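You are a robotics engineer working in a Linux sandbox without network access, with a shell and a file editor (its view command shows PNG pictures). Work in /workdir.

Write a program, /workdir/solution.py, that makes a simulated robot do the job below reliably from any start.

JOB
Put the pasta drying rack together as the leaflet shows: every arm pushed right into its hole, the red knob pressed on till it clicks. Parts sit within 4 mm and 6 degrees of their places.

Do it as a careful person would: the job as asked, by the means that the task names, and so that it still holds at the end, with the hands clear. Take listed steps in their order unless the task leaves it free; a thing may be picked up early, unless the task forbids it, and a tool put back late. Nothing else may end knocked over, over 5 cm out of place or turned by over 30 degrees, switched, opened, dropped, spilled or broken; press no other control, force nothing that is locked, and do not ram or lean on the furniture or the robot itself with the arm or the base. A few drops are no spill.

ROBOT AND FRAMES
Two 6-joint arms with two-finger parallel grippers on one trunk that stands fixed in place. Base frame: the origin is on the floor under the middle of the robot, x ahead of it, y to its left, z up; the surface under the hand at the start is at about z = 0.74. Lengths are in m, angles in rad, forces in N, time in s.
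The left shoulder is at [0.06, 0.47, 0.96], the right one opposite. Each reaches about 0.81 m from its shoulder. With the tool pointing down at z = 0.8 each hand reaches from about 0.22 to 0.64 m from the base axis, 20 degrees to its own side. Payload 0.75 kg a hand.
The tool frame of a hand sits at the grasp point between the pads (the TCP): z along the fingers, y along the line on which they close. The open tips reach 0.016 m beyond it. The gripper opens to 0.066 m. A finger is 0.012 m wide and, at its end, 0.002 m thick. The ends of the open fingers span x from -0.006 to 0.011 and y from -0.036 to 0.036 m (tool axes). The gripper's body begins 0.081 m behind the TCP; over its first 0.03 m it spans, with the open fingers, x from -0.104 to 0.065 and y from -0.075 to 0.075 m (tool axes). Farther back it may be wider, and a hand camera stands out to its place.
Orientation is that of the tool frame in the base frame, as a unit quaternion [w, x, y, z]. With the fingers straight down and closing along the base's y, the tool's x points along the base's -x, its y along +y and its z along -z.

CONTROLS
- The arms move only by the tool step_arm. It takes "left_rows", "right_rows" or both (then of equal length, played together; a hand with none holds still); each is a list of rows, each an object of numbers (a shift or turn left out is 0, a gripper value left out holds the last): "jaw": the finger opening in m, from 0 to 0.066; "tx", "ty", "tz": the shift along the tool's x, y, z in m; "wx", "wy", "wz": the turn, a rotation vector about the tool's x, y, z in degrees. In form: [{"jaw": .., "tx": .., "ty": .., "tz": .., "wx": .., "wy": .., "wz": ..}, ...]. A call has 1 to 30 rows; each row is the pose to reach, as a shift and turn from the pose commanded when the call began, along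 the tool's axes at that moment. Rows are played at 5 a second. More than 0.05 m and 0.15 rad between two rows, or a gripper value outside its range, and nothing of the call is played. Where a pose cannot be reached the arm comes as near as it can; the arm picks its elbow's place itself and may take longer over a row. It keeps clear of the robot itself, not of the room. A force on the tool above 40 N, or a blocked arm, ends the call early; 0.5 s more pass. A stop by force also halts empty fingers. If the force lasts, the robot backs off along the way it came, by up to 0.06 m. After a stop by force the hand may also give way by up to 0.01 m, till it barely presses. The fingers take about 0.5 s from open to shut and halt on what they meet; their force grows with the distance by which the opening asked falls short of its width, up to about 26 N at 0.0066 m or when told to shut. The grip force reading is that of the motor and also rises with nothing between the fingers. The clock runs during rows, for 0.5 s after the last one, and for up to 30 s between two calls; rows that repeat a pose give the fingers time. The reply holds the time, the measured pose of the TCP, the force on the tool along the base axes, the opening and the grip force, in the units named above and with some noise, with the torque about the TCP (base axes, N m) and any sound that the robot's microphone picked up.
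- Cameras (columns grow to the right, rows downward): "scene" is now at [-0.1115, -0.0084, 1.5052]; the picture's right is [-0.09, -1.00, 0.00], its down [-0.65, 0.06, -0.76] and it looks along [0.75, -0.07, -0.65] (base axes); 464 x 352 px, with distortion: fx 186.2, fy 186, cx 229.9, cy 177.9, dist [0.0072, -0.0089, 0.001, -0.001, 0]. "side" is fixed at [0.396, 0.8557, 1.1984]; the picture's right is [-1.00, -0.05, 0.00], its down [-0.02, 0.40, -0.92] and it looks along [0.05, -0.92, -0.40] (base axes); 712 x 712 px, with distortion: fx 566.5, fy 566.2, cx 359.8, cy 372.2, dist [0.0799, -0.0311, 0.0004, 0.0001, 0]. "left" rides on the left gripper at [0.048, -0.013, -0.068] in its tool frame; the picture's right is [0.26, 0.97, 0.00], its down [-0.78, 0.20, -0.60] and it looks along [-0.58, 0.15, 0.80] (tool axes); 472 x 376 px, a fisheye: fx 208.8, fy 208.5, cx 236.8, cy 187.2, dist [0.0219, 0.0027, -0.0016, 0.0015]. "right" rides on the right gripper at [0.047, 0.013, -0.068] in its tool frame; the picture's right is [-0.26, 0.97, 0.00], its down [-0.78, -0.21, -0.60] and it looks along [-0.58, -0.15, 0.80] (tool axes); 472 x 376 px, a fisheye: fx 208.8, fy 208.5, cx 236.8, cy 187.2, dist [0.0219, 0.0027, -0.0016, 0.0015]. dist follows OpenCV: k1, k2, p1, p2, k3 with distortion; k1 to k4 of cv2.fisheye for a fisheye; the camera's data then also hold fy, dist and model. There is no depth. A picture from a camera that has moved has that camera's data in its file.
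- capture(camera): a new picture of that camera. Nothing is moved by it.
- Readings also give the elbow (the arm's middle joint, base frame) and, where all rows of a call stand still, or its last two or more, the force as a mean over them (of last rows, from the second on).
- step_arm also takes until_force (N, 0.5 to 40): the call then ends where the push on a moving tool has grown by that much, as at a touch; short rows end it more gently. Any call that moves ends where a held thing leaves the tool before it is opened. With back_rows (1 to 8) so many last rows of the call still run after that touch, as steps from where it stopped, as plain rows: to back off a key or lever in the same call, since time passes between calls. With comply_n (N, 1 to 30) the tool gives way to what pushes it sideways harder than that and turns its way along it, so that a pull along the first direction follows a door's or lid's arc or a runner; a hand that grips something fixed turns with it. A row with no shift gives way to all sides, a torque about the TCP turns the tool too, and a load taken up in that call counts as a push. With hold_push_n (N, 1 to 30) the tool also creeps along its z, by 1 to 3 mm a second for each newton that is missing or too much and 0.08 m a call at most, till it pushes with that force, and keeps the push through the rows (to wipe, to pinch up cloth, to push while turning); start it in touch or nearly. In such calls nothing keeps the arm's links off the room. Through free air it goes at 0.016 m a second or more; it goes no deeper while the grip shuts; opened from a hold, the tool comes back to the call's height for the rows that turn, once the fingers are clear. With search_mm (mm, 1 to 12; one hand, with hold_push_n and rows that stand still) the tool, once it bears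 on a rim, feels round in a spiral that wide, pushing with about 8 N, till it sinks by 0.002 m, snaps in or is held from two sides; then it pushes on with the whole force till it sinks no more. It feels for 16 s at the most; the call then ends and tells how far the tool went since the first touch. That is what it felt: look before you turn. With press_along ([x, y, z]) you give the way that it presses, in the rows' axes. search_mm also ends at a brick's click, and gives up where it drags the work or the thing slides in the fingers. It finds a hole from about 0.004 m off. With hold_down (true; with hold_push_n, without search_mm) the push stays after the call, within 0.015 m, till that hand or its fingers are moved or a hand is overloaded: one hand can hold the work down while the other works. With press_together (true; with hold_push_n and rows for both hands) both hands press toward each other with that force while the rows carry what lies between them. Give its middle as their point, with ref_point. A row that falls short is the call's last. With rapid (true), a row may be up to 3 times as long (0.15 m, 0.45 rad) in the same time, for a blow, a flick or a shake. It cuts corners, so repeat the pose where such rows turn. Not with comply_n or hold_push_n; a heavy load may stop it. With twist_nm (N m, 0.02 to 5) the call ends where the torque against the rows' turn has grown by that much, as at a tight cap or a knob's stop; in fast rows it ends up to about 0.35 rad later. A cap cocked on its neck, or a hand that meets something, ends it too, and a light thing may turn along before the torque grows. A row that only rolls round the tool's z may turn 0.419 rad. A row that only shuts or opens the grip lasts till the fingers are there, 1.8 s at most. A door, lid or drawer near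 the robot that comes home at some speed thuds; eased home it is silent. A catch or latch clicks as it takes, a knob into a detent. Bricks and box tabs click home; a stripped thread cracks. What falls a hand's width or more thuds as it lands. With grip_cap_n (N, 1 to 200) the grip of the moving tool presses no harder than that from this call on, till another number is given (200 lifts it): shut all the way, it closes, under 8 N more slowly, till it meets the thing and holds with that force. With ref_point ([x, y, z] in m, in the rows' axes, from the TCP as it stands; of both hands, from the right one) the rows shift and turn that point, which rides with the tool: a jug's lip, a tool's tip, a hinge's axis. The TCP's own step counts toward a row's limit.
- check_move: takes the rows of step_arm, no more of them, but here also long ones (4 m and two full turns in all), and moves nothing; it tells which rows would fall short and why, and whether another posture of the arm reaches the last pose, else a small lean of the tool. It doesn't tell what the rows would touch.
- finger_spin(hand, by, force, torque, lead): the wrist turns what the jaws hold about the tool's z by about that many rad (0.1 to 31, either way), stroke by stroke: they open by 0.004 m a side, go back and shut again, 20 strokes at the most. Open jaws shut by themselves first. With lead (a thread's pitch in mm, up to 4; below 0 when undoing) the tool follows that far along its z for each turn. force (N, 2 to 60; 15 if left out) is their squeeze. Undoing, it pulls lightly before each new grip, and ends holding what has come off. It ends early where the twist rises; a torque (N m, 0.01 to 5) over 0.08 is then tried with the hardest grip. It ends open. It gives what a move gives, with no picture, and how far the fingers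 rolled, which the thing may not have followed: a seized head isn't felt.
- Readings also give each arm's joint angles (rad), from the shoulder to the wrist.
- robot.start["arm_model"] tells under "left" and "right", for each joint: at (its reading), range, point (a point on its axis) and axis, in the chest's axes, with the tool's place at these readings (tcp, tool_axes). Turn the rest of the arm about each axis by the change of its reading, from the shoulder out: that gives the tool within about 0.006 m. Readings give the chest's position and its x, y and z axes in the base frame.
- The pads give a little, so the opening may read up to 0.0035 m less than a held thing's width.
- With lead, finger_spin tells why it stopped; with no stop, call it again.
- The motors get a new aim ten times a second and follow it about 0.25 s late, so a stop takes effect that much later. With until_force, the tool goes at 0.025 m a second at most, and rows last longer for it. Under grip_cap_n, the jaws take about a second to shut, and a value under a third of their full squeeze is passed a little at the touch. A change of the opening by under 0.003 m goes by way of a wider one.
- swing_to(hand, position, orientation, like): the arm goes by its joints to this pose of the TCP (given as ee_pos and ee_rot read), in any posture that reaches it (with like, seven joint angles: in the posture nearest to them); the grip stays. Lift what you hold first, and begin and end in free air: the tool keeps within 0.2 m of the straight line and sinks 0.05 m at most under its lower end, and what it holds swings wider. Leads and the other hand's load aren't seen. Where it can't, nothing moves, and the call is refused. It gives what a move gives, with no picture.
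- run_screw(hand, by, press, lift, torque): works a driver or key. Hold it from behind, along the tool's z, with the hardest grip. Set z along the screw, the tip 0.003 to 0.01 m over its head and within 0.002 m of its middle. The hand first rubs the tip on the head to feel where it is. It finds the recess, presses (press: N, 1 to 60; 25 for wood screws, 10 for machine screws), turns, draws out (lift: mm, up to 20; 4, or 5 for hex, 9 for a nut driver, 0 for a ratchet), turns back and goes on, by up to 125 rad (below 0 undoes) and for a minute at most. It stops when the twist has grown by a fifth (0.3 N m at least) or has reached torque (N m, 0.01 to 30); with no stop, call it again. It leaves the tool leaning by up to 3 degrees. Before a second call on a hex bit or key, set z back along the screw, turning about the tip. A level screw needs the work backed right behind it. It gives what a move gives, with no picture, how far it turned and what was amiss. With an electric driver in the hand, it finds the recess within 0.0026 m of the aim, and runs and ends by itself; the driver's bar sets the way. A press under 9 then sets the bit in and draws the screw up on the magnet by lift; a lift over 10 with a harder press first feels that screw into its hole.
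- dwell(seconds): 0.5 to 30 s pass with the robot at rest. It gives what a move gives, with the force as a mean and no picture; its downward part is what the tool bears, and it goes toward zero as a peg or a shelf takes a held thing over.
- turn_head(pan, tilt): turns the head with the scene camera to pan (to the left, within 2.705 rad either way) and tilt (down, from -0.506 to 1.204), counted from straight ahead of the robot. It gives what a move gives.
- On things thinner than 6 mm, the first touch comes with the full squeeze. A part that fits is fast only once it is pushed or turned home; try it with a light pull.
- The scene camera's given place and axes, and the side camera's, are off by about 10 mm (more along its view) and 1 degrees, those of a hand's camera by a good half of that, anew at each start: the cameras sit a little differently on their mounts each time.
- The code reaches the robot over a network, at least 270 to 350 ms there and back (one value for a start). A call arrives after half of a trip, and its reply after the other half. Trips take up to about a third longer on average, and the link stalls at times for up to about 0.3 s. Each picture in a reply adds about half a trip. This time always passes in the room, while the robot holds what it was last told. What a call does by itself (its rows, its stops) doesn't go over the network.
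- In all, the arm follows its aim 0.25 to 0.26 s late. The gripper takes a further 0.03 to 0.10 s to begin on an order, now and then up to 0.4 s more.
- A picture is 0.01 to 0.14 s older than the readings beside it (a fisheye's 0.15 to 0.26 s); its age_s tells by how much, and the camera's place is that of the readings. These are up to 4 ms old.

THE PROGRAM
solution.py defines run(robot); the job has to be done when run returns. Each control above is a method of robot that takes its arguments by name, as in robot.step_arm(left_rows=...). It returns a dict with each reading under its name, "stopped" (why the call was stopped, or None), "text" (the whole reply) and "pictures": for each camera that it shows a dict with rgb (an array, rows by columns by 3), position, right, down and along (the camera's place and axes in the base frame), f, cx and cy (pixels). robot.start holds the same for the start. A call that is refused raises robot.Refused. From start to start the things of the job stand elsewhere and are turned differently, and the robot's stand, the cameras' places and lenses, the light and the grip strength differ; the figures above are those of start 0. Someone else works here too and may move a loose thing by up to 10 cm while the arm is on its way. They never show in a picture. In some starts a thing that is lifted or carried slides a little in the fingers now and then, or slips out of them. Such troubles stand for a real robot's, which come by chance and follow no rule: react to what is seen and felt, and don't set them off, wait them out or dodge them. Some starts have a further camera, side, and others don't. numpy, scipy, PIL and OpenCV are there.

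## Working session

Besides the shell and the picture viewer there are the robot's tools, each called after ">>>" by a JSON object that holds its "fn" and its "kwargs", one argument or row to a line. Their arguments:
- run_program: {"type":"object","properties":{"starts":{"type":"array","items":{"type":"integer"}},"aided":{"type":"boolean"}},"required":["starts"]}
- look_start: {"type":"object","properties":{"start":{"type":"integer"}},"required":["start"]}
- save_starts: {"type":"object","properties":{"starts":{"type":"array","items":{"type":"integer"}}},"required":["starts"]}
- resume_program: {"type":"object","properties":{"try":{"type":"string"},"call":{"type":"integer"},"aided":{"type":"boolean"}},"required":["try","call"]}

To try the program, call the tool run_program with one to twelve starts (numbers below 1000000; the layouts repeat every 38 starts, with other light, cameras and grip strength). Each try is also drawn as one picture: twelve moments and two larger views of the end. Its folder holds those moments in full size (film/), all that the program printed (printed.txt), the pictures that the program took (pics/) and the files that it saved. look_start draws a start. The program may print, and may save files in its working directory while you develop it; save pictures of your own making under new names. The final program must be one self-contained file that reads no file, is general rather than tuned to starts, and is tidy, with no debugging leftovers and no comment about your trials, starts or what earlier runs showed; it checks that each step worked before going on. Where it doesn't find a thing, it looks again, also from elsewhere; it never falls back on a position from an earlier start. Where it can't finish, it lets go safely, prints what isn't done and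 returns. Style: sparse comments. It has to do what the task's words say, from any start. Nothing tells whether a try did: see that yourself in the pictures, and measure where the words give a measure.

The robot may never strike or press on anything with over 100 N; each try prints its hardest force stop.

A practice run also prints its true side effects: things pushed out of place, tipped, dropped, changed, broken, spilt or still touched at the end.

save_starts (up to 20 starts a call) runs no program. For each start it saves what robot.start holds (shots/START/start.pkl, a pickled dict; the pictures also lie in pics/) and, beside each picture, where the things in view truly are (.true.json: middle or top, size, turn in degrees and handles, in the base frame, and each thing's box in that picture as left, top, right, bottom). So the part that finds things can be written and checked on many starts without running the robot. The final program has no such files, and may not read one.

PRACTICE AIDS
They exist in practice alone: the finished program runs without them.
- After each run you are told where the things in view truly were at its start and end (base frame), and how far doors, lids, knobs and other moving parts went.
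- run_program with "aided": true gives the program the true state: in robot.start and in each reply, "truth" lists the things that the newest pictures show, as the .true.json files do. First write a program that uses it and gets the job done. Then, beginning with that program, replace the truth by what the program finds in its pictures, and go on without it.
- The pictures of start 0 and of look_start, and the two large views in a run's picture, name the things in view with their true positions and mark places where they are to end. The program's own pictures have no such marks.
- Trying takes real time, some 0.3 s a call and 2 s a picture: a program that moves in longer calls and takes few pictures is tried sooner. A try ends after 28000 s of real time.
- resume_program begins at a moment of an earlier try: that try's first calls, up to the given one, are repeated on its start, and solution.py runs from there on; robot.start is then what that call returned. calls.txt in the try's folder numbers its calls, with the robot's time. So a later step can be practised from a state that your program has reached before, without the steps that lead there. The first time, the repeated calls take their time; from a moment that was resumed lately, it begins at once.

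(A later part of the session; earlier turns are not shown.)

```bash
cd /workdir && cat src/g_job.py
```

```text
# ---------------------------------------------------------------- the job

TRIES = 8
HOME = np.array([0.465, 0])
SEAT, CROWN = frame(-Z * TENON_LENGTH), frame(Z * (POST_LENGTH - PEG_LENGTH - PEG_END))
FACING = {"left": 105 * DEG, "right": -105 * DEG}
FROM_ABOVE = [aim(*angles) for angles in lattice(range(0, 360, 15), (47, 58, 72, 88), (-25, 0, 25, 155, 180, 205)) * DEG]


@dataclass
class Spot:
    """Where a part seems to be."""
    name: str
    pose: np.ndarray


def grasps(part, pose):
    """Ways to take the part, as cost, the part's pose, and the tool's pose in the part's frame."""
    standing = pose[2, 2] > 0.9
    if part is KNOB and not standing:
        for R in FROM_ABOVE:
            G, slope = frame(R=pose[:3, :3].T @ R), abs(R[2, 1])
            cost = 2 * abs(G[2, 1]) + 3 * slope + 2 * max(G[2, 2] - 0.3, 0) + 10 * (abs(G[2, 1]) > 0.55)
            yield cost, pose, G @ frame(-PAD - Z * (0.005 + 0.02 * slope))
        return
    if part is DOWEL:
        heights, angles, back = (0.015, 0.005, 0.025), (45, 55, 65), 0.003
    elif part is STRAY:
        heights, angles, back = (0, 0.012, -0.012, 0.024, -0.024), (75, 65, 85, 55), 0.007
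    elif standing:
        heights, angles, back = (0.2 if part is POST else 0.001,), (145, 135, 125, 155, 115, 105, 95), 0.003 if part is POST else 0.005
    else:
        heights, angles, back = (0.15, 0.18, 0.12), (125, 115, 135, 105, 95, 145, 85, 75), 0.003
    ends, roll = ((np.eye(4),), 0) if part in (POST, KNOB) else ((np.eye(4), DOWN), np.pi)
    for end, height, (rank, angle) in itertools.product(ends, heights, enumerate(angles)):
        T = pose @ end
        for way in np.arange(24) * 15 * DEG if standing else [heading(-T[2])]:
            G = frame(Z * height) @ turn(Z * way) @ turn(Y * angle * DEG) @ turn(Z * roll)
            yield 0.1 * rank + 25 * abs(height - heights[0]), T, G @ frame(-PAD - Z * back)


def entry(part, H, G):
    return [H @ frame(Z * d) @ inv(part.tip) @ G for d in (-0.055 if part is POST else -0.035, 0, part.depth + 0.012)]


def vantage(target, azimuth, elevation, distance):
    """The tool's pose that shows target just clear of the fingertips."""
    R = aim(azimuth, elevation + 19 * DEG)
    return frame(target - distance * aim(azimuth, elevation)[:, 2], R) @ frame([-0.048, 0, 0.068])


class Job(Rig):
    def __init__(self, robot):
        super().__init__(robot)
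        self.skew, self.foot, self.rack, self.count = np.zeros(3), None, None, 0
        self.scene, self.pan, self.crowned = None, None, False
        self.spots, self.vacated, self.tried, self.tries = {}, [], [], 0

    def holder(self):
        return next((arm for arm in self.arms if arm.part), None)

    def park(self, *arms):
        for arm in sorted(arms or self.arms, key=lambda arm: -arm.pose[2, 3]):
            T = frame(np.array([0.33, -0.44, 1.13]) * arm.flip, aim(0, 55 * DEG))
            if norm(gap(arm.pose, T)[:3]) > 0.03:
                arm.travel(arm.inverse(T)[0][0, 0])

    def prepare(self):
        for arm in self.arms:
            arm.rise()
        self.park()
        for arm in self.arms:
            arm.grip(OPEN)
            if self.tries:
                arm.slide(arm.pose @ turn(X * 0.12 * (self.tries - TRIES / 2 - 0.5)))
            if arm.mount is None and not arm.calibrate():
                raise Trouble(f"the {arm.side} camera doesn't show its fingers")

    # -------------------------------------------------------- looking

    def register(self):
        """Measures the errors of the joints' readings and of the head camera by looking at the foot from many sides."""
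        self.skew, sights = np.zeros(3), []
        self.survey()
        posts = [spot.pose[1, 3] for spot in self.spots[POST][:1]]
        for arm in self.arms[::-1] if posts and posts[0] > self.foot[1, 3] else self.arms:
            for azimuth, elevation, distance in ((0, 55, 0.36), (-45, 50, 0.3), (0, 30, 0.3), (45, 45, 0.3), (20, 70, 0.28)):
                centre = self.foot[:3, 3]
                with suppress(Trouble):
                    self.watch(arm, centre, heading(centre - arm.shoulder) + azimuth * DEG, elevation * DEG, distance)
                    sights.append((arm, arm.q, inv(arm.forward(arm.q)) @ self.see_foot(arm, True)[1]))
            self.park()
        if min(sum(sight[0] is arm for sight in sights) for arm in self.arms) < 2:
            raise Unseen("the foot wasn't seen often enough")

        def misfit(x):
            foot = frame([x[12], x[13], 0]) @ self.foot @ turn(Z * x[14])
            errors = dict(zip(self.arms, (x[:6], x[6:12])))
            gaps = [gap(foot, arm.forward(q + errors[arm]) @ T) / np.repeat([0.002, 0.012], 3) for arm, q, T in sights]
            return np.concatenate(gaps + [x[:12] / np.tile([0.03, 0.012, 0.015, 0.05, 0.035, 0.035], 2)])

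        fit = least_squares(misfit, np.zeros(15), loss="soft_l1", x_scale=0.01)
        if np.abs(fit.fun).max() > 6:
            raise Trouble("the looks at the foot don't agree")
        for arm, error in zip(self.arms, (fit.x[:6], fit.x[6:12])):
            arm.error = arm.error + error
        self.skew += np.r_[fit.x[12:14], 0]

    def overview(self, pan=0):
        if pan != self.pan:
            self.call("turn_head", pan=pan, tilt=0.85)
            self.pan = pan
        view = View(self.picture("scene"))
        view.pose = frame(self.skew) @ view.pose
        return Overview(view)

    def other_views(self):
        yield from (self.overview(pan) for pan in (0.5, -0.5))
        for arm, x in itertools.product(self.arms, (0.4, 0.65)):
            target = np.array([x, -0.2, TABLE]) * arm.flip
            with suppress(Trouble):
                self.watch(arm, target, heading(target - arm.shoulder), 60 * DEG, 0.38)
                scene = Overview(arm.look())
                self.park()
                yield scene

    def seek(self, name):
        """Places of a thing that haven't failed twice, looking from elsewhere if the head shows none."""
        for scene in itertools.chain([self.scene], self.other_views()):
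            found = [T for T in scene.find(name, self.known()) if self.failures(T) < 2]
            if found:
                return found
        self.tried.clear()
        raise Unseen(f"no {name} was found")

    def survey(self):
        """Finds where everything is, roughly, from the head camera."""
        self.park()
        self.scene = self.overview()
        self.slabs = [(T, (0.155, 0.095)) for T in self.scene.boards]
        self.bodies = {f"rails {k}": placed(T, RAILS) for k, T in enumerate(self.scene.boards)}
        if self.rack is not None:
            self.note_rack(self.rack)
        for part, used in ((POST, self.rack is not None), (DOWEL, self.count == len(HOLES)), (KNOB, self.crowned)):
            held = part is not DOWEL and any(arm.part is part for arm in self.arms)
            self.note_spots(part, [] if used or held else self.scene.find(part.name, NOTHING))
        self.note_spots(STRAY, self.scene.strays(self.known()) if self.missing() else [])
        self.foot = self.seek("foot")[0]
        self.slabs.insert(0, (self.foot, (FOOT_HALF, FOOT_HALF)))
        if self.rack is not None and norm(self.foot[:2, 3] - self.rack[:2, 3]) > 0.02:
            self.note_rack(frame(np.r_[self.foot[:2, 3], self.rack[2, 3]], self.rack[:3, :3]))

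    def note_spots(self, part, poses):
        self.spots[part] = [Spot(f"{part.name} {k}", T) for k, T in enumerate(poses)]
        wide = part.balls + [0, 0, 0, 0.008 * (part is KNOB)]
        self.bodies.update({spot.name: placed(spot.pose, wide) for spot in self.spots[part][:8 if part is DOWEL else 1]})

    def known(self):
        return np.vstack([NOTHING] + [balls for name, balls in self.bodies.items() if not name.startswith("stray")])

    def missing(self):
        """Whether an arm is neither in the rack, nor in a rest, nor in a hand."""
        return self.rack is not None and self.count + len(self.spots[DOWEL]) + bool(self.holder()) < len(HOLES)

    def promising(self, part):
        return any(self.failures(spot.pose) < 2 for spot in self.spots[part])

    def candidates(self, part):
        if not self.promising(part):
            self.note_spots(part, self.seek(part.name))
        return self.spots[part]

    def failures(self, T):
        return sum(norm(T[:3, 3] - p) < 0.025 for p in self.tried)

    def correct(self, shift, near, radius):
        """Moves the things round near by the error that a closer look has shown."""
        for name, balls in self.bodies.items():
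            if name != "rack" and norm(balls[:, :3].mean(0) - near) < radius:
                self.bodies[name] = balls + np.r_[shift, 0]
        self.slabs = [(frame(shift * (norm(T[:3, 3] - near) < radius)) @ T, half) for T, half in self.slabs]

    def note_rack(self, T):
        self.rack = T
        arms = [placed(H, rod(Z * 0.005, -Z * 0.117, 0.007)) for H in HOLES[:self.count]]
        knob = [placed(CROWN, KNOB.balls)] * self.crowned
        self.bodies["rack"] = placed(T, np.vstack([POST.balls] + arms + knob))

    def rack_shape(self, eye):
        return rack_shape(eye, self.count)

    def see_rack(self, arm, yaw=0.06):
        view = arm.look()
        T = view.search(self.rack_shape, self.rack, view.doubt(self.rack, 0.01, yaw)).pose
        fit = locate(view, self.rack_shape, *view.whirl(self.rack_shape, T), "rack")
        self.note_rack(view.upright(fit.pose, FOOT_TOP - TENON_LENGTH))
        return fit.pose

    def see_site(self, arm):
        seen = self.see_rack(arm)
        return self.rack, seen

    def recognise(self, view, part, T):
        if part is POST:
            lying = T[2, 2] < 0.9
            T = locate(view, plain_post_shape, T, view.doubt(T, 0.02) + spread(0, [0.08, 0.08, 0], Z * 0.12) * lying, "post", True).pose
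            ends = [view.whirl(post_shape, T @ end) for end in (np.eye(4), frame(Z * (POST_LENGTH + TENON_LENGTH)) @ DOWN)[:1 + lying]]
            return locate(view, post_shape, *max(ends, key=lambda end: view.refine(post_shape, *end).score), "post").pose
        if part is KNOB:
            ball = view.search(knob_shape, T, view.doubt(T, 0.012, 0.05) + spread(0.003, 0)).pose
            return respun(locate(view, knob_shape, *view.tumble(knob_shape, ball), "knob").pose, T)
        cov = view.doubt(T, 0.012, 0.05) + spread([0.008, 0.008, 0.015], [0.08, 0.08, 0]) * (part is STRAY)
        return respun(locate(view, part.loose_shape, T, cov, part.name, True).pose, T)

    def watch(self, arm, target, azimuth, elevation, distance, keep_off=NOTHING):
        """Takes the camera as near to the wanted view of target as it can get with room to spare."""
        tilts = [e for e in np.arange(-30, 41, 10) * DEG if e >= 0 or elevation + e > 28 * DEG]
        changes = lattice(np.arange(-60, 61, 10) * DEG, tilts, distance * np.array([0, 0.14, 0.28]))
        poses = [[vantage(target, azimuth + a, elevation + e, distance + d)] for a, e, d in changes]
        q, ease = (np.concatenate(x) for x in zip(arm.ease(poses, 0), arm.ease(poses, 1)))
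        q, cost = q[ease > 0.04, 0], (np.tile(np.abs(changes) @ [1, 1.2, 8], 2) - ease)[ease > 0.04]
        self.bodies["other hand"] = keep_off
        try:
            room = self.room(arm, q, OPEN, ignore=("other arm",)) if len(q) else np.zeros(0)
            if not (room > 0.012).any():
                raise Trouble(f"the {arm.side} hand has nowhere to look from")
            cost += 60 * (0.03 - room).clip(0) + 100 * (room <= 0.012) + 0.04 * np.abs(q - arm.q).sum(1)
        finally:
            del self.bodies["other hand"]
        if arm.elbow_room(q[cost.argmin()]) < 0.04:
            self.park(self.other(arm))
        arm.travel(q[cost.argmin()], OPEN)

    # -------------------------------------------------------- taking and leaving

    def entries(self, arm, part, G, holes):
        """For each way into a hole: its cost, and the postures along it."""
        q, ease = arm.ease([entry(part, H, G) for _, H in holes])
        return np.array([c for c, _ in holes]) - 3 * ease + 0.15 * np.abs(q[:, 1, 3]) + 100 * (ease < 0.04) + 100 * awkward(part, G), q

    def plan(self, arm, part, spot, holes):
        """The best grasp that the arm can reach and also bring to a hole: cost, part's pose, grasp, posture before it."""
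        options = list(grasps(part, spot.pose))
        q, ease = arm.ease([[T @ G @ frame(-Z * 0.04), T @ G, frame(Z * 0.05) @ T @ G] for _, T, G in options])
        best = (100, None, None, None)
        for k in np.flatnonzero(ease > 0.04):
            cost, T, G = options[k]
            cost += 0.15 * abs(q[k, 1, 3]) - 3 * ease[k]
            if holes:
                # A knob that can't be taken properly is taken anyhow, to be laid down better.
                cost += min(self.entries(arm, part, G, holes)[0].min(), 5 if part is KNOB else 200)
            if cost < best[0]:
                room = self.room(arm, q[k], part.jaw, ignore=(spot.name, "other arm")).min()
                cost += 60 * max(0.004 - room, 0) + 100 * (room < -0.012)
                best = min(best, (cost, T, G, q[k, 0]), key=lambda option: option[0])
        return best

    def close_on(self, arm, part, shape, T, G):
        """Homes in on the part from a little way off, and grips it."""
        for back in (0.015, 0):
            view = arm.look()
            pose = locate(view, shape, T, view.doubt(T, 0.002), part.name, back > 0).pose
            T = pose if part is POST else respun(pose, T)
            arm.slide(T @ G @ frame(-Z * back))
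        arm.settle(T @ G, 0.0015, 3)
        held = inv(arm.pose) @ T
        arm.clasp(part.width, part is not POST)
        if not -0.006 < arm.width - part.width < 0.003:
            self.let_go(arm, part)
            raise Trouble(f"the fingers missed the {part.name}")
        return frame(-Y * apply(held, G[:3, 3] * Z)[1]) @ held

    def fetch(self, arm, part, spot, holes):
        self.tried.append(spot.pose[:3, 3])
        cost, T, G, q = self.plan(arm, part, spot, holes)
        above = [arm.trace([T @ G @ frame(-Z * 0.07), frame(Z * up) @ T @ G @ frame(-Z * back)], q)
                 for up, back in ((0.05, 0.1), (0.02, 0.1), (0.02, 0.07))]
        arm.travel(next((path[-1] for path in above if path is not None), q), part.jaw)
        for k in range(1 if part is DOWEL else 3):
            seen = self.recognise(arm.look(), part, T)
            if k and norm(gap(T, seen)[3:]) < 0.2:
                break
            if part is DOWEL and seen[2, 3] < BOARD_TOP + 0.011:
                part, holes = STRAY, []
            if part is not STRAY and norm((seen - T)[:2, 3]) < 0.018:
                self.correct((seen - T)[:3, 3] * [1, 1, 0], seen[:3, 3], 0.25)
            self.bodies[spot.name] = placed(seen, part.balls)
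            cost, T, G, q = self.plan(arm, part, Spot(spot.name, seen), holes)
            if cost > 50:
                raise Trouble(f"the {part.name} is out of reach")
            arm.travel(q, part.jaw)
        arm.held = self.close_on(arm, part, part.loose_shape, T, G)
< truncated lines 293-365 >
...name} can't be brought to its hole like this")
            H = options[k][1]
            if seen is not None and norm(gap(H, before)[:3]) < 0.015 and norm(gap(H, before)[3:]) < 0.3:
                break
            before, hand = H, arm.forward(q[k, 0])
            target = apply(H, -Z * 0.025) + Z * 0.02 if part is DOWEL else H[:3, 3]
            self.watch(watcher, target, heading(hand[:3, 2]) + side * arm.flip[1] * -1, elevation, distance,
                       np.vstack(arm.body(q[k], arm.width, arm.load)))
            site, seen = see(watcher)
        arm.travel(q[k, 0])
        return watcher, site, seen, inv(site) @ H

    def see_foot(self, arm, learn=False):
        view = arm.look()
        fit = locate(view, foot_shape, self.foot, view.doubt(self.foot, 0.02, 0.07), "foot", True)
        foot = view.upright(fit.pose, FOOT_TOP)
        if learn:
            shift = foot[:3, 3] - self.foot[:3, 3]
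            self.skew = self.skew + shift
            self.correct(shift, foot[:3, 3], np.inf)
        self.foot = foot
        return foot, fit.pose

    def work_place(self):
        """The place for the foot that suits both arms best, with a clear way to it and room to turn."""
        start = self.foot[:3, 3]
        places = lattice(np.arange(0.38, 0.6, 0.01), np.arange(-0.14, 0.15, 0.01), [FOOT_TOP])
        ways = start + (places - start)[:, None] * np.linspace(0.3, 1, 8)[:, None]
        room = {k: norm((np.abs(apply(inv(T), ways)[..., :2]) - half).clip(0), axis=2) for k, (T, half) in enumerate(self.slabs[1:])}
        room.update({name: norm(ways[..., None, :2] - balls[:, :2], axis=3).min(2) - 0.02
                     for name, balls in self.bodies.items() if name != "rack"})
        cost = norm((places[:, :2] - HOME) * [1.5, 1], axis=1)
        cost += 10 * (0.126 - np.min([*room.values(), np.ones(ways.shape[:2])], 0)).clip(0).max(1)
        lasting = [r[:, -1] for name, r in room.items() if not str(name).startswith("post")]
        return places[np.argmin(cost + 0.5 * (0.17 - np.min([*lasting, np.ones(len(places))], 0)).clip(0))]

    def astray(self):
        return (self.work_place() - self.rack[:3, 3]) * [1, 1, 0]

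    def draw_foot(self):
        """Slides the foot, by the fingertips in its socket, to where both hands can work at it."""
        self.survey()
        shift = self.work_place() - self.foot[:3, 3]
        if norm(shift) < 0.04:
            return
        choices = []
        for arm, pitch, swerve in itertools.product(self.arms, (75, 65, 55), (0, -25, 25, -50, 50)):
            R = aim(heading(self.foot[:3, 3] - arm.shoulder) + swerve * DEG, pitch * DEG)
            T = frame(self.foot[:3, 3] - Z * 0.009, R) @ frame([-PAD[0], 0, -0.016])
            q, ease = arm.ease([[frame(s) @ T for s in (Z * 0.06, Z * 0, shift / 2, shift, shift + Z * 0.04)]])
            room = self.room(arm, q[0] - 0.04 * np.eye(6)[1], 0, ignore=("other arm",)).min()
            choices.append((0.01 * (abs(swerve) - pitch) - 2 * ease[0] + 60 * max(0.01 - room, 0) + 100 * (ease[0] < 0.04), arm, T))
        cost, arm, T = min(choices, key=lambda choice: choice[0])
        if cost > 50:
            return
        G = inv(self.foot) @ T
        arm.travel(arm.inverse(frame(Z * 0.06) @ T)[0][0, 0], OPEN)
        T = self.see_foot(arm)[1] @ G
        arm.grip(0)
        arm.slide(frame(Z * 0.02) @ T)
        arm.settle(frame(Z * 0.018) @ T, 0.002)
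        arm.slide(T, step=0.005, free=False)
        arm.slide(frame(shift + unit(shift) * 0.008) @ T, step=0.005, free=False)
        arm.slide(frame(-unit(shift) * 0.003) @ arm.pose, frame(Z * 0.05) @ arm.pose, free=False)
        arm.grip(OPEN)

    def sockets(self):
        """The four ways the post fits the foot; those that face the first hole to a hand cost least."""
        return [(0.4 * min(abs(wrap(heading((self.foot @ Q)[:, 0]) - way)) for way in FACING.values()), self.foot @ Q @ DOWN)
                for Q in QUARTERS]

    def set_post(self):
        self.survey()
        arm = self.holder() or self.fetch_any(POST, self.sockets())
        watcher, site, seen, hole = self.bring(arm, self.sockets, self.see_foot, 100 * DEG, 35 * DEG, 0.165)
        joint = Joint(arm, watcher, foot_shape, site, seen, hole)
        if not joint.drive(joint.enter()):
            joint.back_off(0.03)
            raise Trouble("the post wouldn't go right in")
        self.let_go(arm, POST)
        self.bodies["post"] = placed(site @ hole @ DOWN @ SEAT, POST.balls)
        seat = joint.last @ hole @ DOWN @ SEAT
        x = gap(seat, locate(watcher.look(), self.rack_shape, seat, spread(0.005, 0.04), "post", True).pose)
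        if abs(x[2]) > 0.004 or norm(x[:2]) > 0.007:
            raise Trouble("the post isn't down in the foot")
        self.note_rack(site @ hole @ DOWN @ SEAT)

    def turn_rack(self, angle):
        """Turns the rack by the top of its post, by as much of the angle as one stroke allows, walking it toward its place."""
        options, tracks = [], []
        for share, (rank, pitch), way in itertools.product((1, 0.7, 0.5, 0.3), enumerate((50, 40, 60)), np.arange(24) * 15 * DEG):
            G = turn(Z * way) @ frame([-0.004, 0, 0.231 if self.count > 6 else 0.224], aim(0, pitch * DEG)) @ frame(-PAD)
            stroke = angle * share + np.sign(angle) * 5 * DEG
            track = [self.rack @ turn(Z * a) @ G for a in np.linspace(0, stroke, 9)]
            tracks.append([frame(Z * 0.02) @ track[0] @ frame(-Z * 0.06)] + track + [track[-1] @ frame(-Z * 0.05)])
            options.append((2 * (1 - share) + 0.1 * rank, G, stroke))
        choices = []
        for arm in (arm for arm in self.arms if not arm.part):
            q, ease = arm.ease(tracks)
            choices += [(options[k][0] - 2 * ease[k] + 0.1 * np.abs(q[k, :, 3]).max(), arm, q[k, 0], *options[k][1:])
                        for k in np.flatnonzero(ease > 0.1)]
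        if not choices:
            raise Trouble("the rack is out of reach")
        _, arm, q, G, stroke = min(choices, key=lambda choice: choice[0])
        arm.travel(q, OPEN)
        T = self.see_rack(arm)
        arm.slide(T @ G @ frame(-Z * 0.035))
        self.close_on(arm, POST, self.rack_shape, T, G)
        start, centre, astray = arm.pose, (arm.pose @ inv(G))[:3, 3], self.astray()
        shift = unit(astray) * min(norm(astray), 0.012 * abs(stroke))

        def pose(t, rise):
            return frame(centre + shift * t + Z * rise) @ turn(Z * stroke * t) @ frame(-centre) @ start

        # Rising as it turns, the tenon takes weight off the foot; else the post would slip between the pads.
        rise, eased = 0.002 + min(0.008 * abs(stroke), 0.01), 1 - 3 * DEG / abs(stroke)
        try:
            arm.slide(*[pose(t, 0.002 + (rise - 0.002) * t) for t in np.linspace(0, 1, 25)],
                      *[pose(eased, rise * t) for t in (1, 0.5, 0, 0)], free=False)
        finally:
            made = rotvec(arm.pose @ inv(start))[2]
            self.note_rack(frame(shift * made / stroke) @ self.rack @ turn(Z * np.sign(made) * max(abs(made) - 3 * DEG, 0)))
            self.let_go(arm, POST)
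        self.see_rack(arm, 0.12)

    def needed_turn(self, arm, i):
        """How far to turn the rack so that the arm can work at hole i."""
        G = inv(arm.held) if arm.part else next(grasps(DOWEL, frame(R=aim(0, 0))))[2]
        off = wrap(FACING[arm.side] - heading(-(self.rack @ HOLES[i])[:, 2]))
        angles = np.r_[0, off + np.arange(-40, 41, 5) * DEG]
        ease = arm.ease([entry(DOWEL, self.rack @ turn(Z * a) @ HOLES[i], G) for a in angles])[1]
        if abs(off) < 28 * DEG and ease[0] > 0.1:
            return 0
        near = np.minimum(np.minimum(ease[1:-2], ease[2:-1]), ease[3:])
        angle = angles[2:-1][np.argmax(near - 0.25 * np.abs(angles[2:-1] - off))]
        return angle if abs(angle) > 8 * DEG else 0

    def face(self, arm, i):
        for k in range(10):
            angle = self.needed_turn(arm, i)
            if not angle and (arm.part or k > 4 or norm(self.astray() * [1.5, 1, 0]) < 0.06):
                return
            self.turn_rack(angle or np.pi / 2)
            self.park()
        raise Trouble("the rack wouldn't turn")

    def fetch_dowel(self, i):
        options, spots = [], self.candidates(DOWEL)
        for arm in self.arms:
            angle = self.needed_turn(arm, i)
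            holes = [(0, self.rack @ turn(Z * angle) @ HOLES[i])]
            for spot in spots:
                options.append((self.plan(arm, DOWEL, spot, holes)[0] + abs(angle) + 3 * self.failures(spot.pose), arm, spot))
        cost, arm, spot = min(options, key=lambda option: option[0])
        if cost > 50:
            self.tried += [spot.pose[:3, 3] for spot in spots]
            raise Trouble("no loose arm is within reach")
        self.face(arm, i)
        self.fetch(arm, DOWEL, spot, [(0, self.rack @ HOLES[i])])
        return arm

    def insert_dowel(self, i):
        arm = self.holder() or self.fetch_dowel(i)
        if awkward(arm.part, inv(arm.held)):
            raise Stuck("the arm sits badly in the fingers")
        if self.entries(arm, DOWEL, inv(arm.held), [(0, self.rack @ HOLES[i])])[0][0] > 50 or self.tries > 1:
            self.face(arm, i)
        watcher, site, seen, hole = self.bring(arm, lambda: [(0, self.rack @ HOLES[i])], self.see_site, 80 * DEG, 8 * DEG, 0.15)
        joint = Joint(arm, watcher, partial(rack_shape, count=i), site, seen, hole)
        joint.stroke(joint.enter())
        self.count = i + 1
        self.note_rack(self.rack)
        self.let_go(arm, DOWEL)

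    def gauge(self, arm, i):
        """How deep arm i sits in its hole, and its pose."""
        view = arm.look()
        H = locate(view, self.rack_shape, self.rack, view.doubt(self.rack, 0.008, 0.06), "rack", True).pose @ HOLES[i]
        cov = spread([0.0015, 0.0015, 0.008], [0.05, 0.02, 0.01], Z * 0.06)
        T = locate(view, DOWEL.sunk_shape, H @ frame(Z * (0.022 - DOWEL_HALF)), cov, f"arm {i + 1}", True).pose
        return apply(inv(H) @ T, Z * DOWEL_HALF)[2], respun(T, H)

    def seat_dowel(self, i):
        """Measures arm i from where it can be gripped, and strokes it on while it stands proud."""
        T, options = self.rack @ HOLES[i] @ frame(Z * (HOLE_DEPTH - DOWEL_HALF)), []
        for arm, angle in itertools.product(self.arms, (45, 55, 65)):
            G = turn(Y * angle * DEG) @ turn(Z * np.pi) @ frame(-PAD)
            q, ease = arm.ease([[T @ G @ frame(-Z * (0.05 + 0.01 * (self.tries % 3))), T @ G, T @ frame(Z * 0.015) @ G]])
            options.append((norm(q[0, 0] - arm.q) + 100 * (ease[0] < 0.02), arm, G, q[0, 0]))
        cost, arm, G, q = min(options, key=lambda option: option[0])
        if cost > 50:
            raise Trouble(f"arm {i + 1} is out of reach")
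        arm.travel(q, DOWEL.jaw)
        for least in (0.0265, 0.026, 0.0255):
            depth, T = self.gauge(arm, i)
            if depth > least:
                return
            arm.slide(T @ G @ frame(-Z * 0.015))
            arm.settle(T @ G, 0.0015)
            arm.grip(DOWEL.width + 0.007)
            arm.grip(0, 1)
            with suppress(Trouble):
                arm.nudge(*np.outer(np.linspace(0.002, HOLE_DEPTH + 0.012 - depth, 8), T[:3, 2]))
            self.let_go(arm, DOWEL)
        raise Trouble(f"arm {i + 1} wouldn't go right in")

    def set_dowel(self, i):
        self.survey()
        if self.missing() and not self.holder() and (self.promising(STRAY) or not self.promising(DOWEL) and self.tries % 2):
            self.put_back(self.fetch_any(STRAY, []))
            self.survey()
        if self.count == i or len(self.spots[DOWEL]) > 7 - i:
            self.count = i
            self.insert_dowel(i)
        self.seat_dowel(i)

    def crowns(self):
        return [(0, self.rack @ frame(Z * POST_LENGTH) @ turn(Z * a) @ DOWN) for a in np.arange(24) * 15 * DEG]

    def press_knob(self):
        arm = self.holder() or self.fetch_any(KNOB, self.crowns())
        watcher, site, seen, hole = self.bring(arm, self.crowns, self.see_site, 105 * DEG, 15 * DEG, 0.145)
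        joint = Joint(arm, watcher, self.rack_shape, site, seen, hole)
        joint.enter()
        if not joint.press():
            raise Trouble("the knob didn't click")
        self.crowned = True
        self.note_rack(self.rack)
        self.let_go(arm, KNOB)
        return watcher

    def set_knob(self):
        self.survey()
        if self.crowned:
            watcher = self.arms[self.tries % 2]
            top = apply(self.rack, Z * POST_LENGTH)
            self.watch(watcher, top, heading(top - watcher.shoulder), 20 * DEG, 0.16)
        else:
            watcher = self.press_knob()
        view = watcher.look()
        crown = locate(view, self.rack_shape, self.rack, view.doubt(self.rack, 0.01, 0.06), "rack", True).pose @ CROWN
        knob = locate(view, KNOB.sunk_shape, crown, spread([0.001, 0.001, 0.004], 0.03), "knob on the post", True).pose
        if gap(crown, knob)[2] > 0.005:
            raise Trouble("the knob stands proud")

    # -------------------------------------------------------- carrying on after trouble

    def withdraw(self, arm):
        """Takes a hand that is close to something a little way up or back, whichever gives more room."""
        poses = [frame(Z * up) @ arm.pose @ frame(-Z * back) for up, back in ((0, 0), (0.03, 0.03), (0, 0.04), (0.04, 0))]
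        ways = [(T, arm.trace([T], arm.q)) for T in poses]
        rooms = [(min(self.room(arm, q, arm.width, arm.load)[0], 0.03), T) for T, q in ways if q is not None]
        T = max(rooms, key=lambda option: option[0], default=(0, poses[0]))[1]
        if T is not poses[0]:
            arm.slide(T)

    def recover(self, trouble):
        for arm in self.arms:
            if arm.part and arm.width < arm.part.width - 0.007:
                arm.part = None
            with suppress(Trouble):
                if not arm.part:
                    arm.grip(max(arm.width, DOWEL.jaw))
                self.withdraw(arm)
        if self.holder() and (isinstance(trouble, Stuck) or self.tries == 3):
            with suppress(Trouble):
                self.put_back(self.holder())

    def attempt(self, step):
        for self.tries in range(TRIES):
            try:
                return step()
            except (Trouble, ValueError) as trouble:
                self.recover(trouble)
                if self.tries == TRIES - 1:
                    raise Trouble(trouble)

    def stand_clear(self):
        if self.holder():
            self.put_back(self.holder())
        self.park()

    def agenda(self):
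        steps = {"readying the hands": self.prepare, "finding the foot": self.register,
                 "placing the foot": self.draw_foot, "fitting the post": self.set_post}
        steps.update({f"fitting arm {i + 1}": partial(self.set_dowel, i) for i in range(len(HOLES))})
        return {**steps, "pressing on the knob": self.set_knob}
```

```bash
cd /workdir && sed -n 285,372p src/g_job.py
```

```text
            if part is not STRAY and norm((seen - T)[:2, 3]) < 0.018:
                self.correct((seen - T)[:3, 3] * [1, 1, 0], seen[:3, 3], 0.25)
            self.bodies[spot.name] = placed(seen, part.balls)
            cost, T, G, q = self.plan(arm, part, Spot(spot.name, seen), holes)
            if cost > 50:
                raise Trouble(f"the {part.name} is out of reach")
            arm.travel(q, part.jaw)
        arm.held = self.close_on(arm, part, part.loose_shape, T, G)
        arm.part, arm.origin = part, arm.pose @ arm.held
        self.vacated += [frame(arm.origin[:3, 3], aim(heading(arm.origin[:, 2]), 0))] * (part is DOWEL)
        del self.bodies[spot.name]
        self.tried.pop()
        arm.slide(frame(Z * 0.05) @ arm.pose, step=0.006)
        felt(arm)

    def fetch_any(self, part, holes):
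        spot = min(self.candidates(part), key=lambda spot: self.failures(spot.pose))
        cost, arm = min(((self.plan(arm, part, spot, holes)[0], arm) for arm in self.arms), key=lambda option: option[0])
        if cost > 50:
            self.tried.append(spot.pose[:3, 3])
            raise Trouble(f"the {part.name} is out of reach")
        self.fetch(arm, part, spot, holes)
        return arm

    def let_go(self, arm, part):
        arm.slide(arm.pose, free=False)
        arm.part = None
        arm.grip(part.width + 0.007)
        arm.grip(part.jaw)
        arm.slide(arm.pose @ frame(-Z * 0.05))

    def free_rests(self, arm):
        """Poses of the hand, with their costs, that lay its dowel in a rest. One that hangs swings level as it lands."""
        held = swung(arm.held, min(120 * DEG - np.arccos(arm.held[2, 2]), 0))
        G = inv(held)
        G = frame(-Z * (G[2, 3] - np.clip(G[2, 3], -0.025, 0.025))) @ turn(-Z * heading(G[:, 2])) @ G
        rests = [(0, T) for T in self.vacated] + [(2, board @ rest) for board, _ in self.slabs[1:] for rest in RESTS]
        costs, rests = zip(*[(cost, T @ end) for cost, T in rests for end in (np.eye(4), DOWN)])
        loose = np.vstack([NOTHING] + [balls for name, balls in self.bodies.items() if "arm" in name])
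        room = spacing(np.array([placed(T, DOWEL.balls) for T in rests]), loose).min(1)
        return [T @ G for T in rests], costs + 200 * (0.02 - room).clip(0)

    def berths(self, arm):
        """Poses of the hand, with their costs, that lay its knob on the open table so that it can be taken properly."""
        reach, apart = (norm((FIELD - p)[..., :2], axis=2) for p in (arm.shoulder, self.foot[:3, 3]))
        cost = np.abs(reach - 0.44) + 6 * (0.07 - self.scene.open_table()).clip(0) + 3 * (0.24 - apart).clip(0) + 0.2 * apart
        place = FIELD.reshape(-1, 3)[cost.argmin()] + Z * (TABLE + 0.018)
        poses = [frame(place, R) @ frame(-arm.held[:3, 3]) for R in FROM_ABOVE]
        axes = np.array([(T @ arm.held)[:3, 2] for T in poses])
        ease = arm.ease([[frame(place, aim(heading(-axis), 55 * DEG, np.pi))] for axis in axes])[1]
        return poses, 4 * np.abs(axes[:, 2] - 0.33) + 20 * (axes[:, 2] - 0.5).clip(0) - 3 * ease.clip(-0.3)

    def put_back(self, arm):
        with suppress(Unseen):
            felt(arm)
        if arm.part is POST:
            poses, cost = [arm.origin @ inv(arm.held)], 0
        else:
            poses, cost = self.berths(arm) if arm.part is KNOB else self.free_rests(arm)
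        q, ease = arm.ease([[frame(Z * up) @ T for up in (0.09, 0.002)] for T in poses])
        room = self.room(arm, q[:, 1], arm.part.jaw, ignore=("other arm",))
        k = np.argmin(cost - 2 * ease + 200 * (0.004 - room).clip(0) + 100 * (ease < 0.02))
        if ease[k] < 0:
            raise Trouble(f"the {arm.part.name} can't be put back")
        arm.travel(q[k, 0])
        arm.settle(frame(Z * 0.022) @ poses[k], 0.002)
        arm.slide(frame(Z * 0.002) @ poses[k], step=0.004, free=False)
        self.let_go(arm, arm.part)

    # -------------------------------------------------------- the steps

    def bring(self, arm, holes, see, side, elevation, distance):
        """Sets up the other hand to watch, then carries the held part to the hole."""
        watcher, part = self.other(arm), arm.part
        seen = site = None
        for _ in range(4):
            options = holes()
            cost, q = self.entries(arm, part, inv(arm.held), options)
            k = cost.argmin()
            if cost[k] > 50:
                raise Stuck(f"the {part.name} can't be brought to its hole like this")
            H = options[k][1]
            if seen is not None and norm(gap(H, before)[:3]) < 0.015 and norm(gap(H, before)[3:]) < 0.3:
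                break
            before, hand = H, arm.forward(q[k, 0])
            target = apply(H, -Z * 0.025) + Z * 0.02 if part is DOWEL else H[:3, 3]
            self.watch(watcher, target, heading(hand[:3, 2]) + side * arm.flip[1] * -1, elevation, distance,
                       np.vstack(arm.body(q[k], arm.width, arm.load)))
```

```bash
cd /workdir && cat src/c_tones.py src/z_run.py; cat tmp/t28.py
```

```text
# ---------------------------------------------------------------- finding things from afar
# A stencil's rows are points of a thing with a weight: above 0 on it, below 0 just beside it.

CELL = 0.004
FIELD = np.stack(np.meshgrid(np.arange(0.12, 0.92, CELL), np.arange(-0.72, 0.72, CELL), 0, indexing="ij"), -1)[:, :, 0]

# Log brightness, red over green and green over blue, all against the table: mean, then spread.
TONES = {"table": [[0, 0, 0], [0.18, 0.025, 0.035]], "wood": [[-0.15, 0.045, 0.075], [0.22, 0.03, 0.045]],
         "foot": [[-0.4, 0.26, 0.14], [0.25, 0.06, 0.08]], "board": [[-0.9, -0.01, -0.07], [0.25, 0.06, 0.1]],
         "knob": [[-0.8, 0.75, 0], [0.45, 0.22, 0.25]]}


def lattice(xs, ys, zs):
    return np.array(list(itertools.product(xs, ys, zs)), float)


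def stencil(on, beside):
    return np.vstack([np.c_[P, np.full(len(P), sign / len(P))] for P, sign in ((on, 1), (beside, -1))])


def bar_stencil(r, z0, z1):
    along, off = np.linspace(z0 + r / 2, z1 - r / 2, 14), 1.25 * r + 0.007
    ends = lattice([0], [-r / 2, 0, r / 2], [z0 - off, z1 + off])
    return stencil(lattice([0], [-r / 3, r / 3], along), np.vstack([lattice([0], [-off, off], along), ends]))


FOOT_STENCIL = stencil(np.vstack([outline(h, h, 0.02)[::2, :3] for h in (0.072, 0.045)]),
                       outline(0.095, 0.095, 0.035)[:, :3]) - [0, 0, FOOT_HEIGHT / 2, 0]
RUNGS = [frame([x, 0, 0.018], aim(np.pi / 2, 0)) for x in np.arange(-0.14, 0.036, 0.002)]
POST_STENCIL = bar_stencil(POST_R, TENON_LENGTH, POST_LENGTH)
STRAY_STENCIL = stencil(lattice([0], [0], np.linspace(-0.07, 0.07, 15)),
                        np.vstack([lattice([0], [-0.004, 0, 0.004], [-0.11, -0.1, -0.09, 0.09, 0.1, 0.11]),
                                   lattice([0], [-0.015, 0.015], np.linspace(-0.07, 0.07, 8))]))
RUNG_STENCIL = stencil(*[lattice([0], off, [-0.03, -0.015, 0, 0.015, 0.03]) for off in ([-0.02, 0.02], [-0.002, 0.002])])
BOARD_STENCIL = np.vstack([stencil(*[np.vstack([outline(0.155 + d, 0.095 + d, 0.02)[::2, :3] for d in rings])
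                                     for rings in ((-0.018, -0.007), (0.012, 0.025))]),
                           stencil(*[lattice(np.arange(0.05, 0.13, 0.015) * s, [-0.047, 0.047], [0.01]) for s in (1, -1)]) * [1, 1, 1, 0.25]])
KNOB_STENCIL = stencil(arc(0.012, 0, 0, np.pi, 8)[:, :3], arc(0.034, 0, 0, np.pi, 12)[:, :3])


class Overview:
    """A picture sorted by colour and laid out on level planes."""

    def __init__(self, view):
        self.view, self.planes, self.before = view, {}, None
        r, g, b = np.log(cv2.GaussianBlur(view.rgb, (0, 0), 0.6) + 8).transpose(2, 0, 1)
        light = (r + g + b) / 3
        tone = np.dstack([light, r - g + 0.18 * light, g - b + 0.15 * light])
        uv = view.project(FIELD[45:170:3, 55:-55:3] + Z * TABLE)
        self.tone = tone - np.median(view.sample(uv, tone)[view.sample(uv, view.free) > 0.99], 0)
        odds = {name: np.exp(-0.5 * (((self.tone - mean) / size) ** 2).sum(2)) for name, (mean, size) in TONES.items()}
        self.maps = {name: np.float32(p / (sum(odds.values()) + 0.005)) * view.free for name, p in odds.items()}

    def plane(self, name, z):
        if (name, z) not in self.planes:
            self.planes[name, z] = np.pad(self.view.sample(self.view.project(FIELD + Z * z), self.maps[name]), 80)
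        return self.planes[name, z]

    def rate(self, name, marks, T):
        return self.view.sample(self.view.project(apply(T, marks[:, :3])), self.maps[name]) @ marks[:, 3]

    def rungs(self, board):
        """The dowels that lie square in the board's rests."""
        scores = np.array([[self.rate("board", RUNG_STENCIL, board @ T @ turn(X * a)) for a in (0, -0.25, 0.25)] for T in RUNGS])
        return [board @ T for k, T in enumerate(RUNGS)
                if scores[k, 0] > 0.25 and scores[max(k - 15, 0):k + 16].argmax() == 3 * min(k, 15)]

    @cached_property
    def streaks(self):
        """How strongly thin lines show: light ones, and dark ones on the open table, as under a dowel."""
        light, disc = self.tone[..., 0], cv2.getStructuringElement(cv2.MORPH_ELLIPSE, (11, 11) if self.view.fisheye else (5, 5))
        lighter, darker = (cv2.morphologyEx(light, kind, disc) for kind in (cv2.MORPH_TOPHAT, cv2.MORPH_BLACKHAT))
        return lighter + darker * (1 - cv2.dilate(self.maps["foot"] + self.maps["board"], disc))

    def strays(self, known):
        """Dowels that lie anywhere else: streaks that are new and don't belong to the known balls."""
        fresh = self.streaks - 0.8 * np.minimum(cv2.dilate(self.before.streaks, np.ones((3, 3))), self.streaks) if self.before else self.streaks
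        familiar = cv2.erode(np.uint8(cv2.blur(sum(self.maps[name] for name in TONES), (5, 5)) > 0.4), np.ones((13, 13)))
        pale = cv2.dilate(self.maps["table"] + self.maps["wood"], np.ones((3, 3)))
        free = self.view.without(shell(known).reshape(len(known), -1, 3)).free
        self.maps["streak"], self.planes = fresh ** 2 / (fresh ** 2 + 0.05 ** 2) * pale * familiar * free, {}
        return self.scan("streak", STRAY_STENCIL, stances(TABLE + 0.014, 176, 4, aim(0, 0)), 0.3, 0.06)

    def open_table(self):
        """For each cell of the field, how far the bare table reaches round it."""
        bare = self.view.sample(self.view.project(FIELD + Z * TABLE), self.maps["table"] + self.maps["wood"])
        return cv2.distanceTransform(np.uint8(cv2.blur(bare, (5, 5)) > 0.5), cv2.DIST_L2, 3) * CELL

    def scan(self, name, marks, stances, least, apart=0.1):
        """The likeliest poses of a thing that rests in one of the stances."""
        scores = np.zeros((len(stances),) + FIELD.shape[:2], np.float32)
        for score, T in zip(scores, stances):
            for (x, y, z), weight in zip(apply(T, marks[:, :3]), marks[:, 3]):
                i, j = 80 + round(x / CELL), 80 + round(y / CELL)
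                score += float(weight) * self.plane(name, round(z, 3))[i:i + len(score), j:j + score.shape[1]]
        best, found = scores.max(0), []
        while best.max() > least and len(found) < 4:
            i, j = np.unravel_index(best.argmax(), best.shape)
            found.append(frame(FIELD[i, j]) @ stances[scores[:, i, j].argmax()])
            best[norm(FIELD - FIELD[i, j], axis=2) < apart] = 0
        return found

    @cached_property
    def boards(self):
        return self.scan("board", BOARD_STENCIL, stances(BOARD_TOP, 357, 3), 0.5, 0.17)[:2]

    def find(self, name, known):
        if name == "stray arm":
            return self.strays(known)
        if name == "foot":
            return self.scan("foot", FOOT_STENCIL, stances(FOOT_TOP, 87, 3), 0.4)
        if name == "post":
            lying = [T @ frame(-Z * POST_LENGTH / 2) for T in stances(TABLE + POST_R + 0.004, 175, 5, aim(0, 0))]
            return self.scan("wood", POST_STENCIL, stances(TABLE + 0.003), 0.45, 0.25) + self.scan("wood", POST_STENCIL, lying, 0.3, 0.25)
        if name == "knob":
            return self.scan("knob", KNOB_STENCIL, stances(TABLE + 0.031), 0.35)
        return [T for board in self.boards for T in self.rungs(board)]


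def stances(z, span=0, step=1, R=np.eye(3)):
    return [frame(Z * z, rot(Z * a * DEG) @ R) for a in np.arange(0, span + step / 2, step)]


def run(robot):
    job = Job(robot)
    agenda = job.agenda()
    try:
        for name in list(agenda):
            job.attempt(agenda[name])
            del agenda[name]
        print("The rack is put together.")
    except Trouble as trouble:
        print(f"Stopped because {trouble}. Not done: {', '.join(agenda)}.")
    try:
        job.attempt(job.stand_clear)
    except Trouble as trouble:
        print(f"The hands aren't clear because {trouble}.")
exec(open('/workdir/tools/dv.py').read())
S=pickle.load(open('tmp/strays.pkl','rb'))
def ov(pic,skew):
    v=View(pic); v.pose=frame(skew)@v.pose; return Overview(v)
def lines(s):
    light=s.tone[...,0]; k=cv2.getStructuringElement(cv2.MORPH_ELLIPSE,(5,5))
    return cv2.morphologyEx(light,cv2.MORPH_CLOSE,k)-cv2.morphologyEx(light,cv2.MORPH_OPEN,k)
def new(s,ref,known,c):
    ridge=(lines(s)-cv2.dilate(lines(ref),np.ones((3,3)))*0.8).clip(0)
    familiar = cv2.erode(np.uint8(cv2.blur(sum(s.maps[name] for name in TONES), (5, 5)) > 0.4), np.ones((13, 13)))
    pale = cv2.dilate(s.maps["table"] + s.maps["wood"], np.ones((3, 3)))
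    free = s.view.without(shell(known).reshape(len(known), -1, 3)).free
    s.maps["streak"], s.planes = np.float32(ridge ** 2 / (ridge ** 2 + c ** 2) * pale *familiar* free), {}
    return s.scan("streak", STRAY_STENCIL, stances(TABLE + 0.014, 176, 4, aim(0, 0)), 0.1, 0.06)
def diff(s,ref,known,c):
    d=cv2.GaussianBlur(s.tone-ref.tone,(0,0),.5); d=d-cv2.medianBlur(np.float32(d),5) if 0 else d-cv2.GaussianBlur(d,(0,0),4)
    ridge=norm(d*[1,2,1.5],axis=2)
    pale = cv2.dilate(s.maps["table"] + s.maps["wood"], np.ones((3, 3)))
    free = s.view.without(shell(known).reshape(len(known), -1, 3)).free
    s.maps["streak"], s.planes = np.float32(ridge ** 2 / (ridge ** 2 + c ** 2) * pale * free), {}
    return s.scan("streak", STRAY_STENCIL, stances(TABLE + 0.014, 176, 4, aim(0, 0)), 0.1, 0.06)
def old(s,ref,known,c):
    s.strays(known); return s.scan("streak", STRAY_STENCIL, stances(TABLE + 0.014, 176, 4, aim(0, 0)), 0.1, 0.06)
def cur(s,ref,known,c):
    s.before=ref if c else None; known=known.copy(); known[known[:,2]>.82,3]+=.01; s.strays(known); return s.scan("streak", STRAY_STENCIL, stances(TABLE + 0.014, 176, 4, aim(0, 0)), 0.1, 0.06)
def known_of(s,truth,loose):
    B=[placed(T,RAILS) for T in s.boards]+[placed(T,DOWEL.balls) for b in s.boards for T in s.rungs(b)]
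    for t in truth:
        if t['name']=='rack post': B.append(placed(frame(np.array(t['centre'])-Z*.1225),POST.balls))
        if t['name']=='drying arm' and t['centre'][2]>.83: B.append(placed(frame(t['centre'],aim(t['yaw']*DEG,0)),DOWEL.balls))
    return np.vstack(B)
if __name__=='__main__':
  M=[(f,c) for f,c in eval(sys.argv[1])]; R=[]; ims=[]
  for name,i,pic,refpic,skew,truth,loose in S:
    s,ref=ov(pic,skew),ov(refpic,skew); known=known_of(s,truth,loose); row=[]
    for f,c in M:
        F=f(s,ref,known,c); sc=[s.rate('streak',STRAY_STENCIL,T) for T in F]
        def rel(T,t): 
            d=T[:3,3]-t['centre']; ax=aim(t['yaw']*DEG,0)[:,2]; return abs(d@ax),abs(np.cross(d,ax)[2]),abs(wrap(heading(T[:,2])-t['yaw']*DEG,np.pi))
        hit=[max([x for T,x in zip(F,sc) if np.all(np.array(rel(T,t))<[.045,.03,.3])],default=0) for t in loose]
        false=max([x for T,x in zip(F,sc) if not any(np.all(np.array(rel(T,t))<[.12,.035,.5]) for t in loose)],default=0)
        row+=[max(hit),false]
    R.append(row); print(name,i,[t['centre'][2] for t in loose],np.round(row,2))
  R=np.array(R); print('best is true',[(R[:,2*k]>R[:,2*k+1]).sum() for k in range(len(M))],len(R))
```

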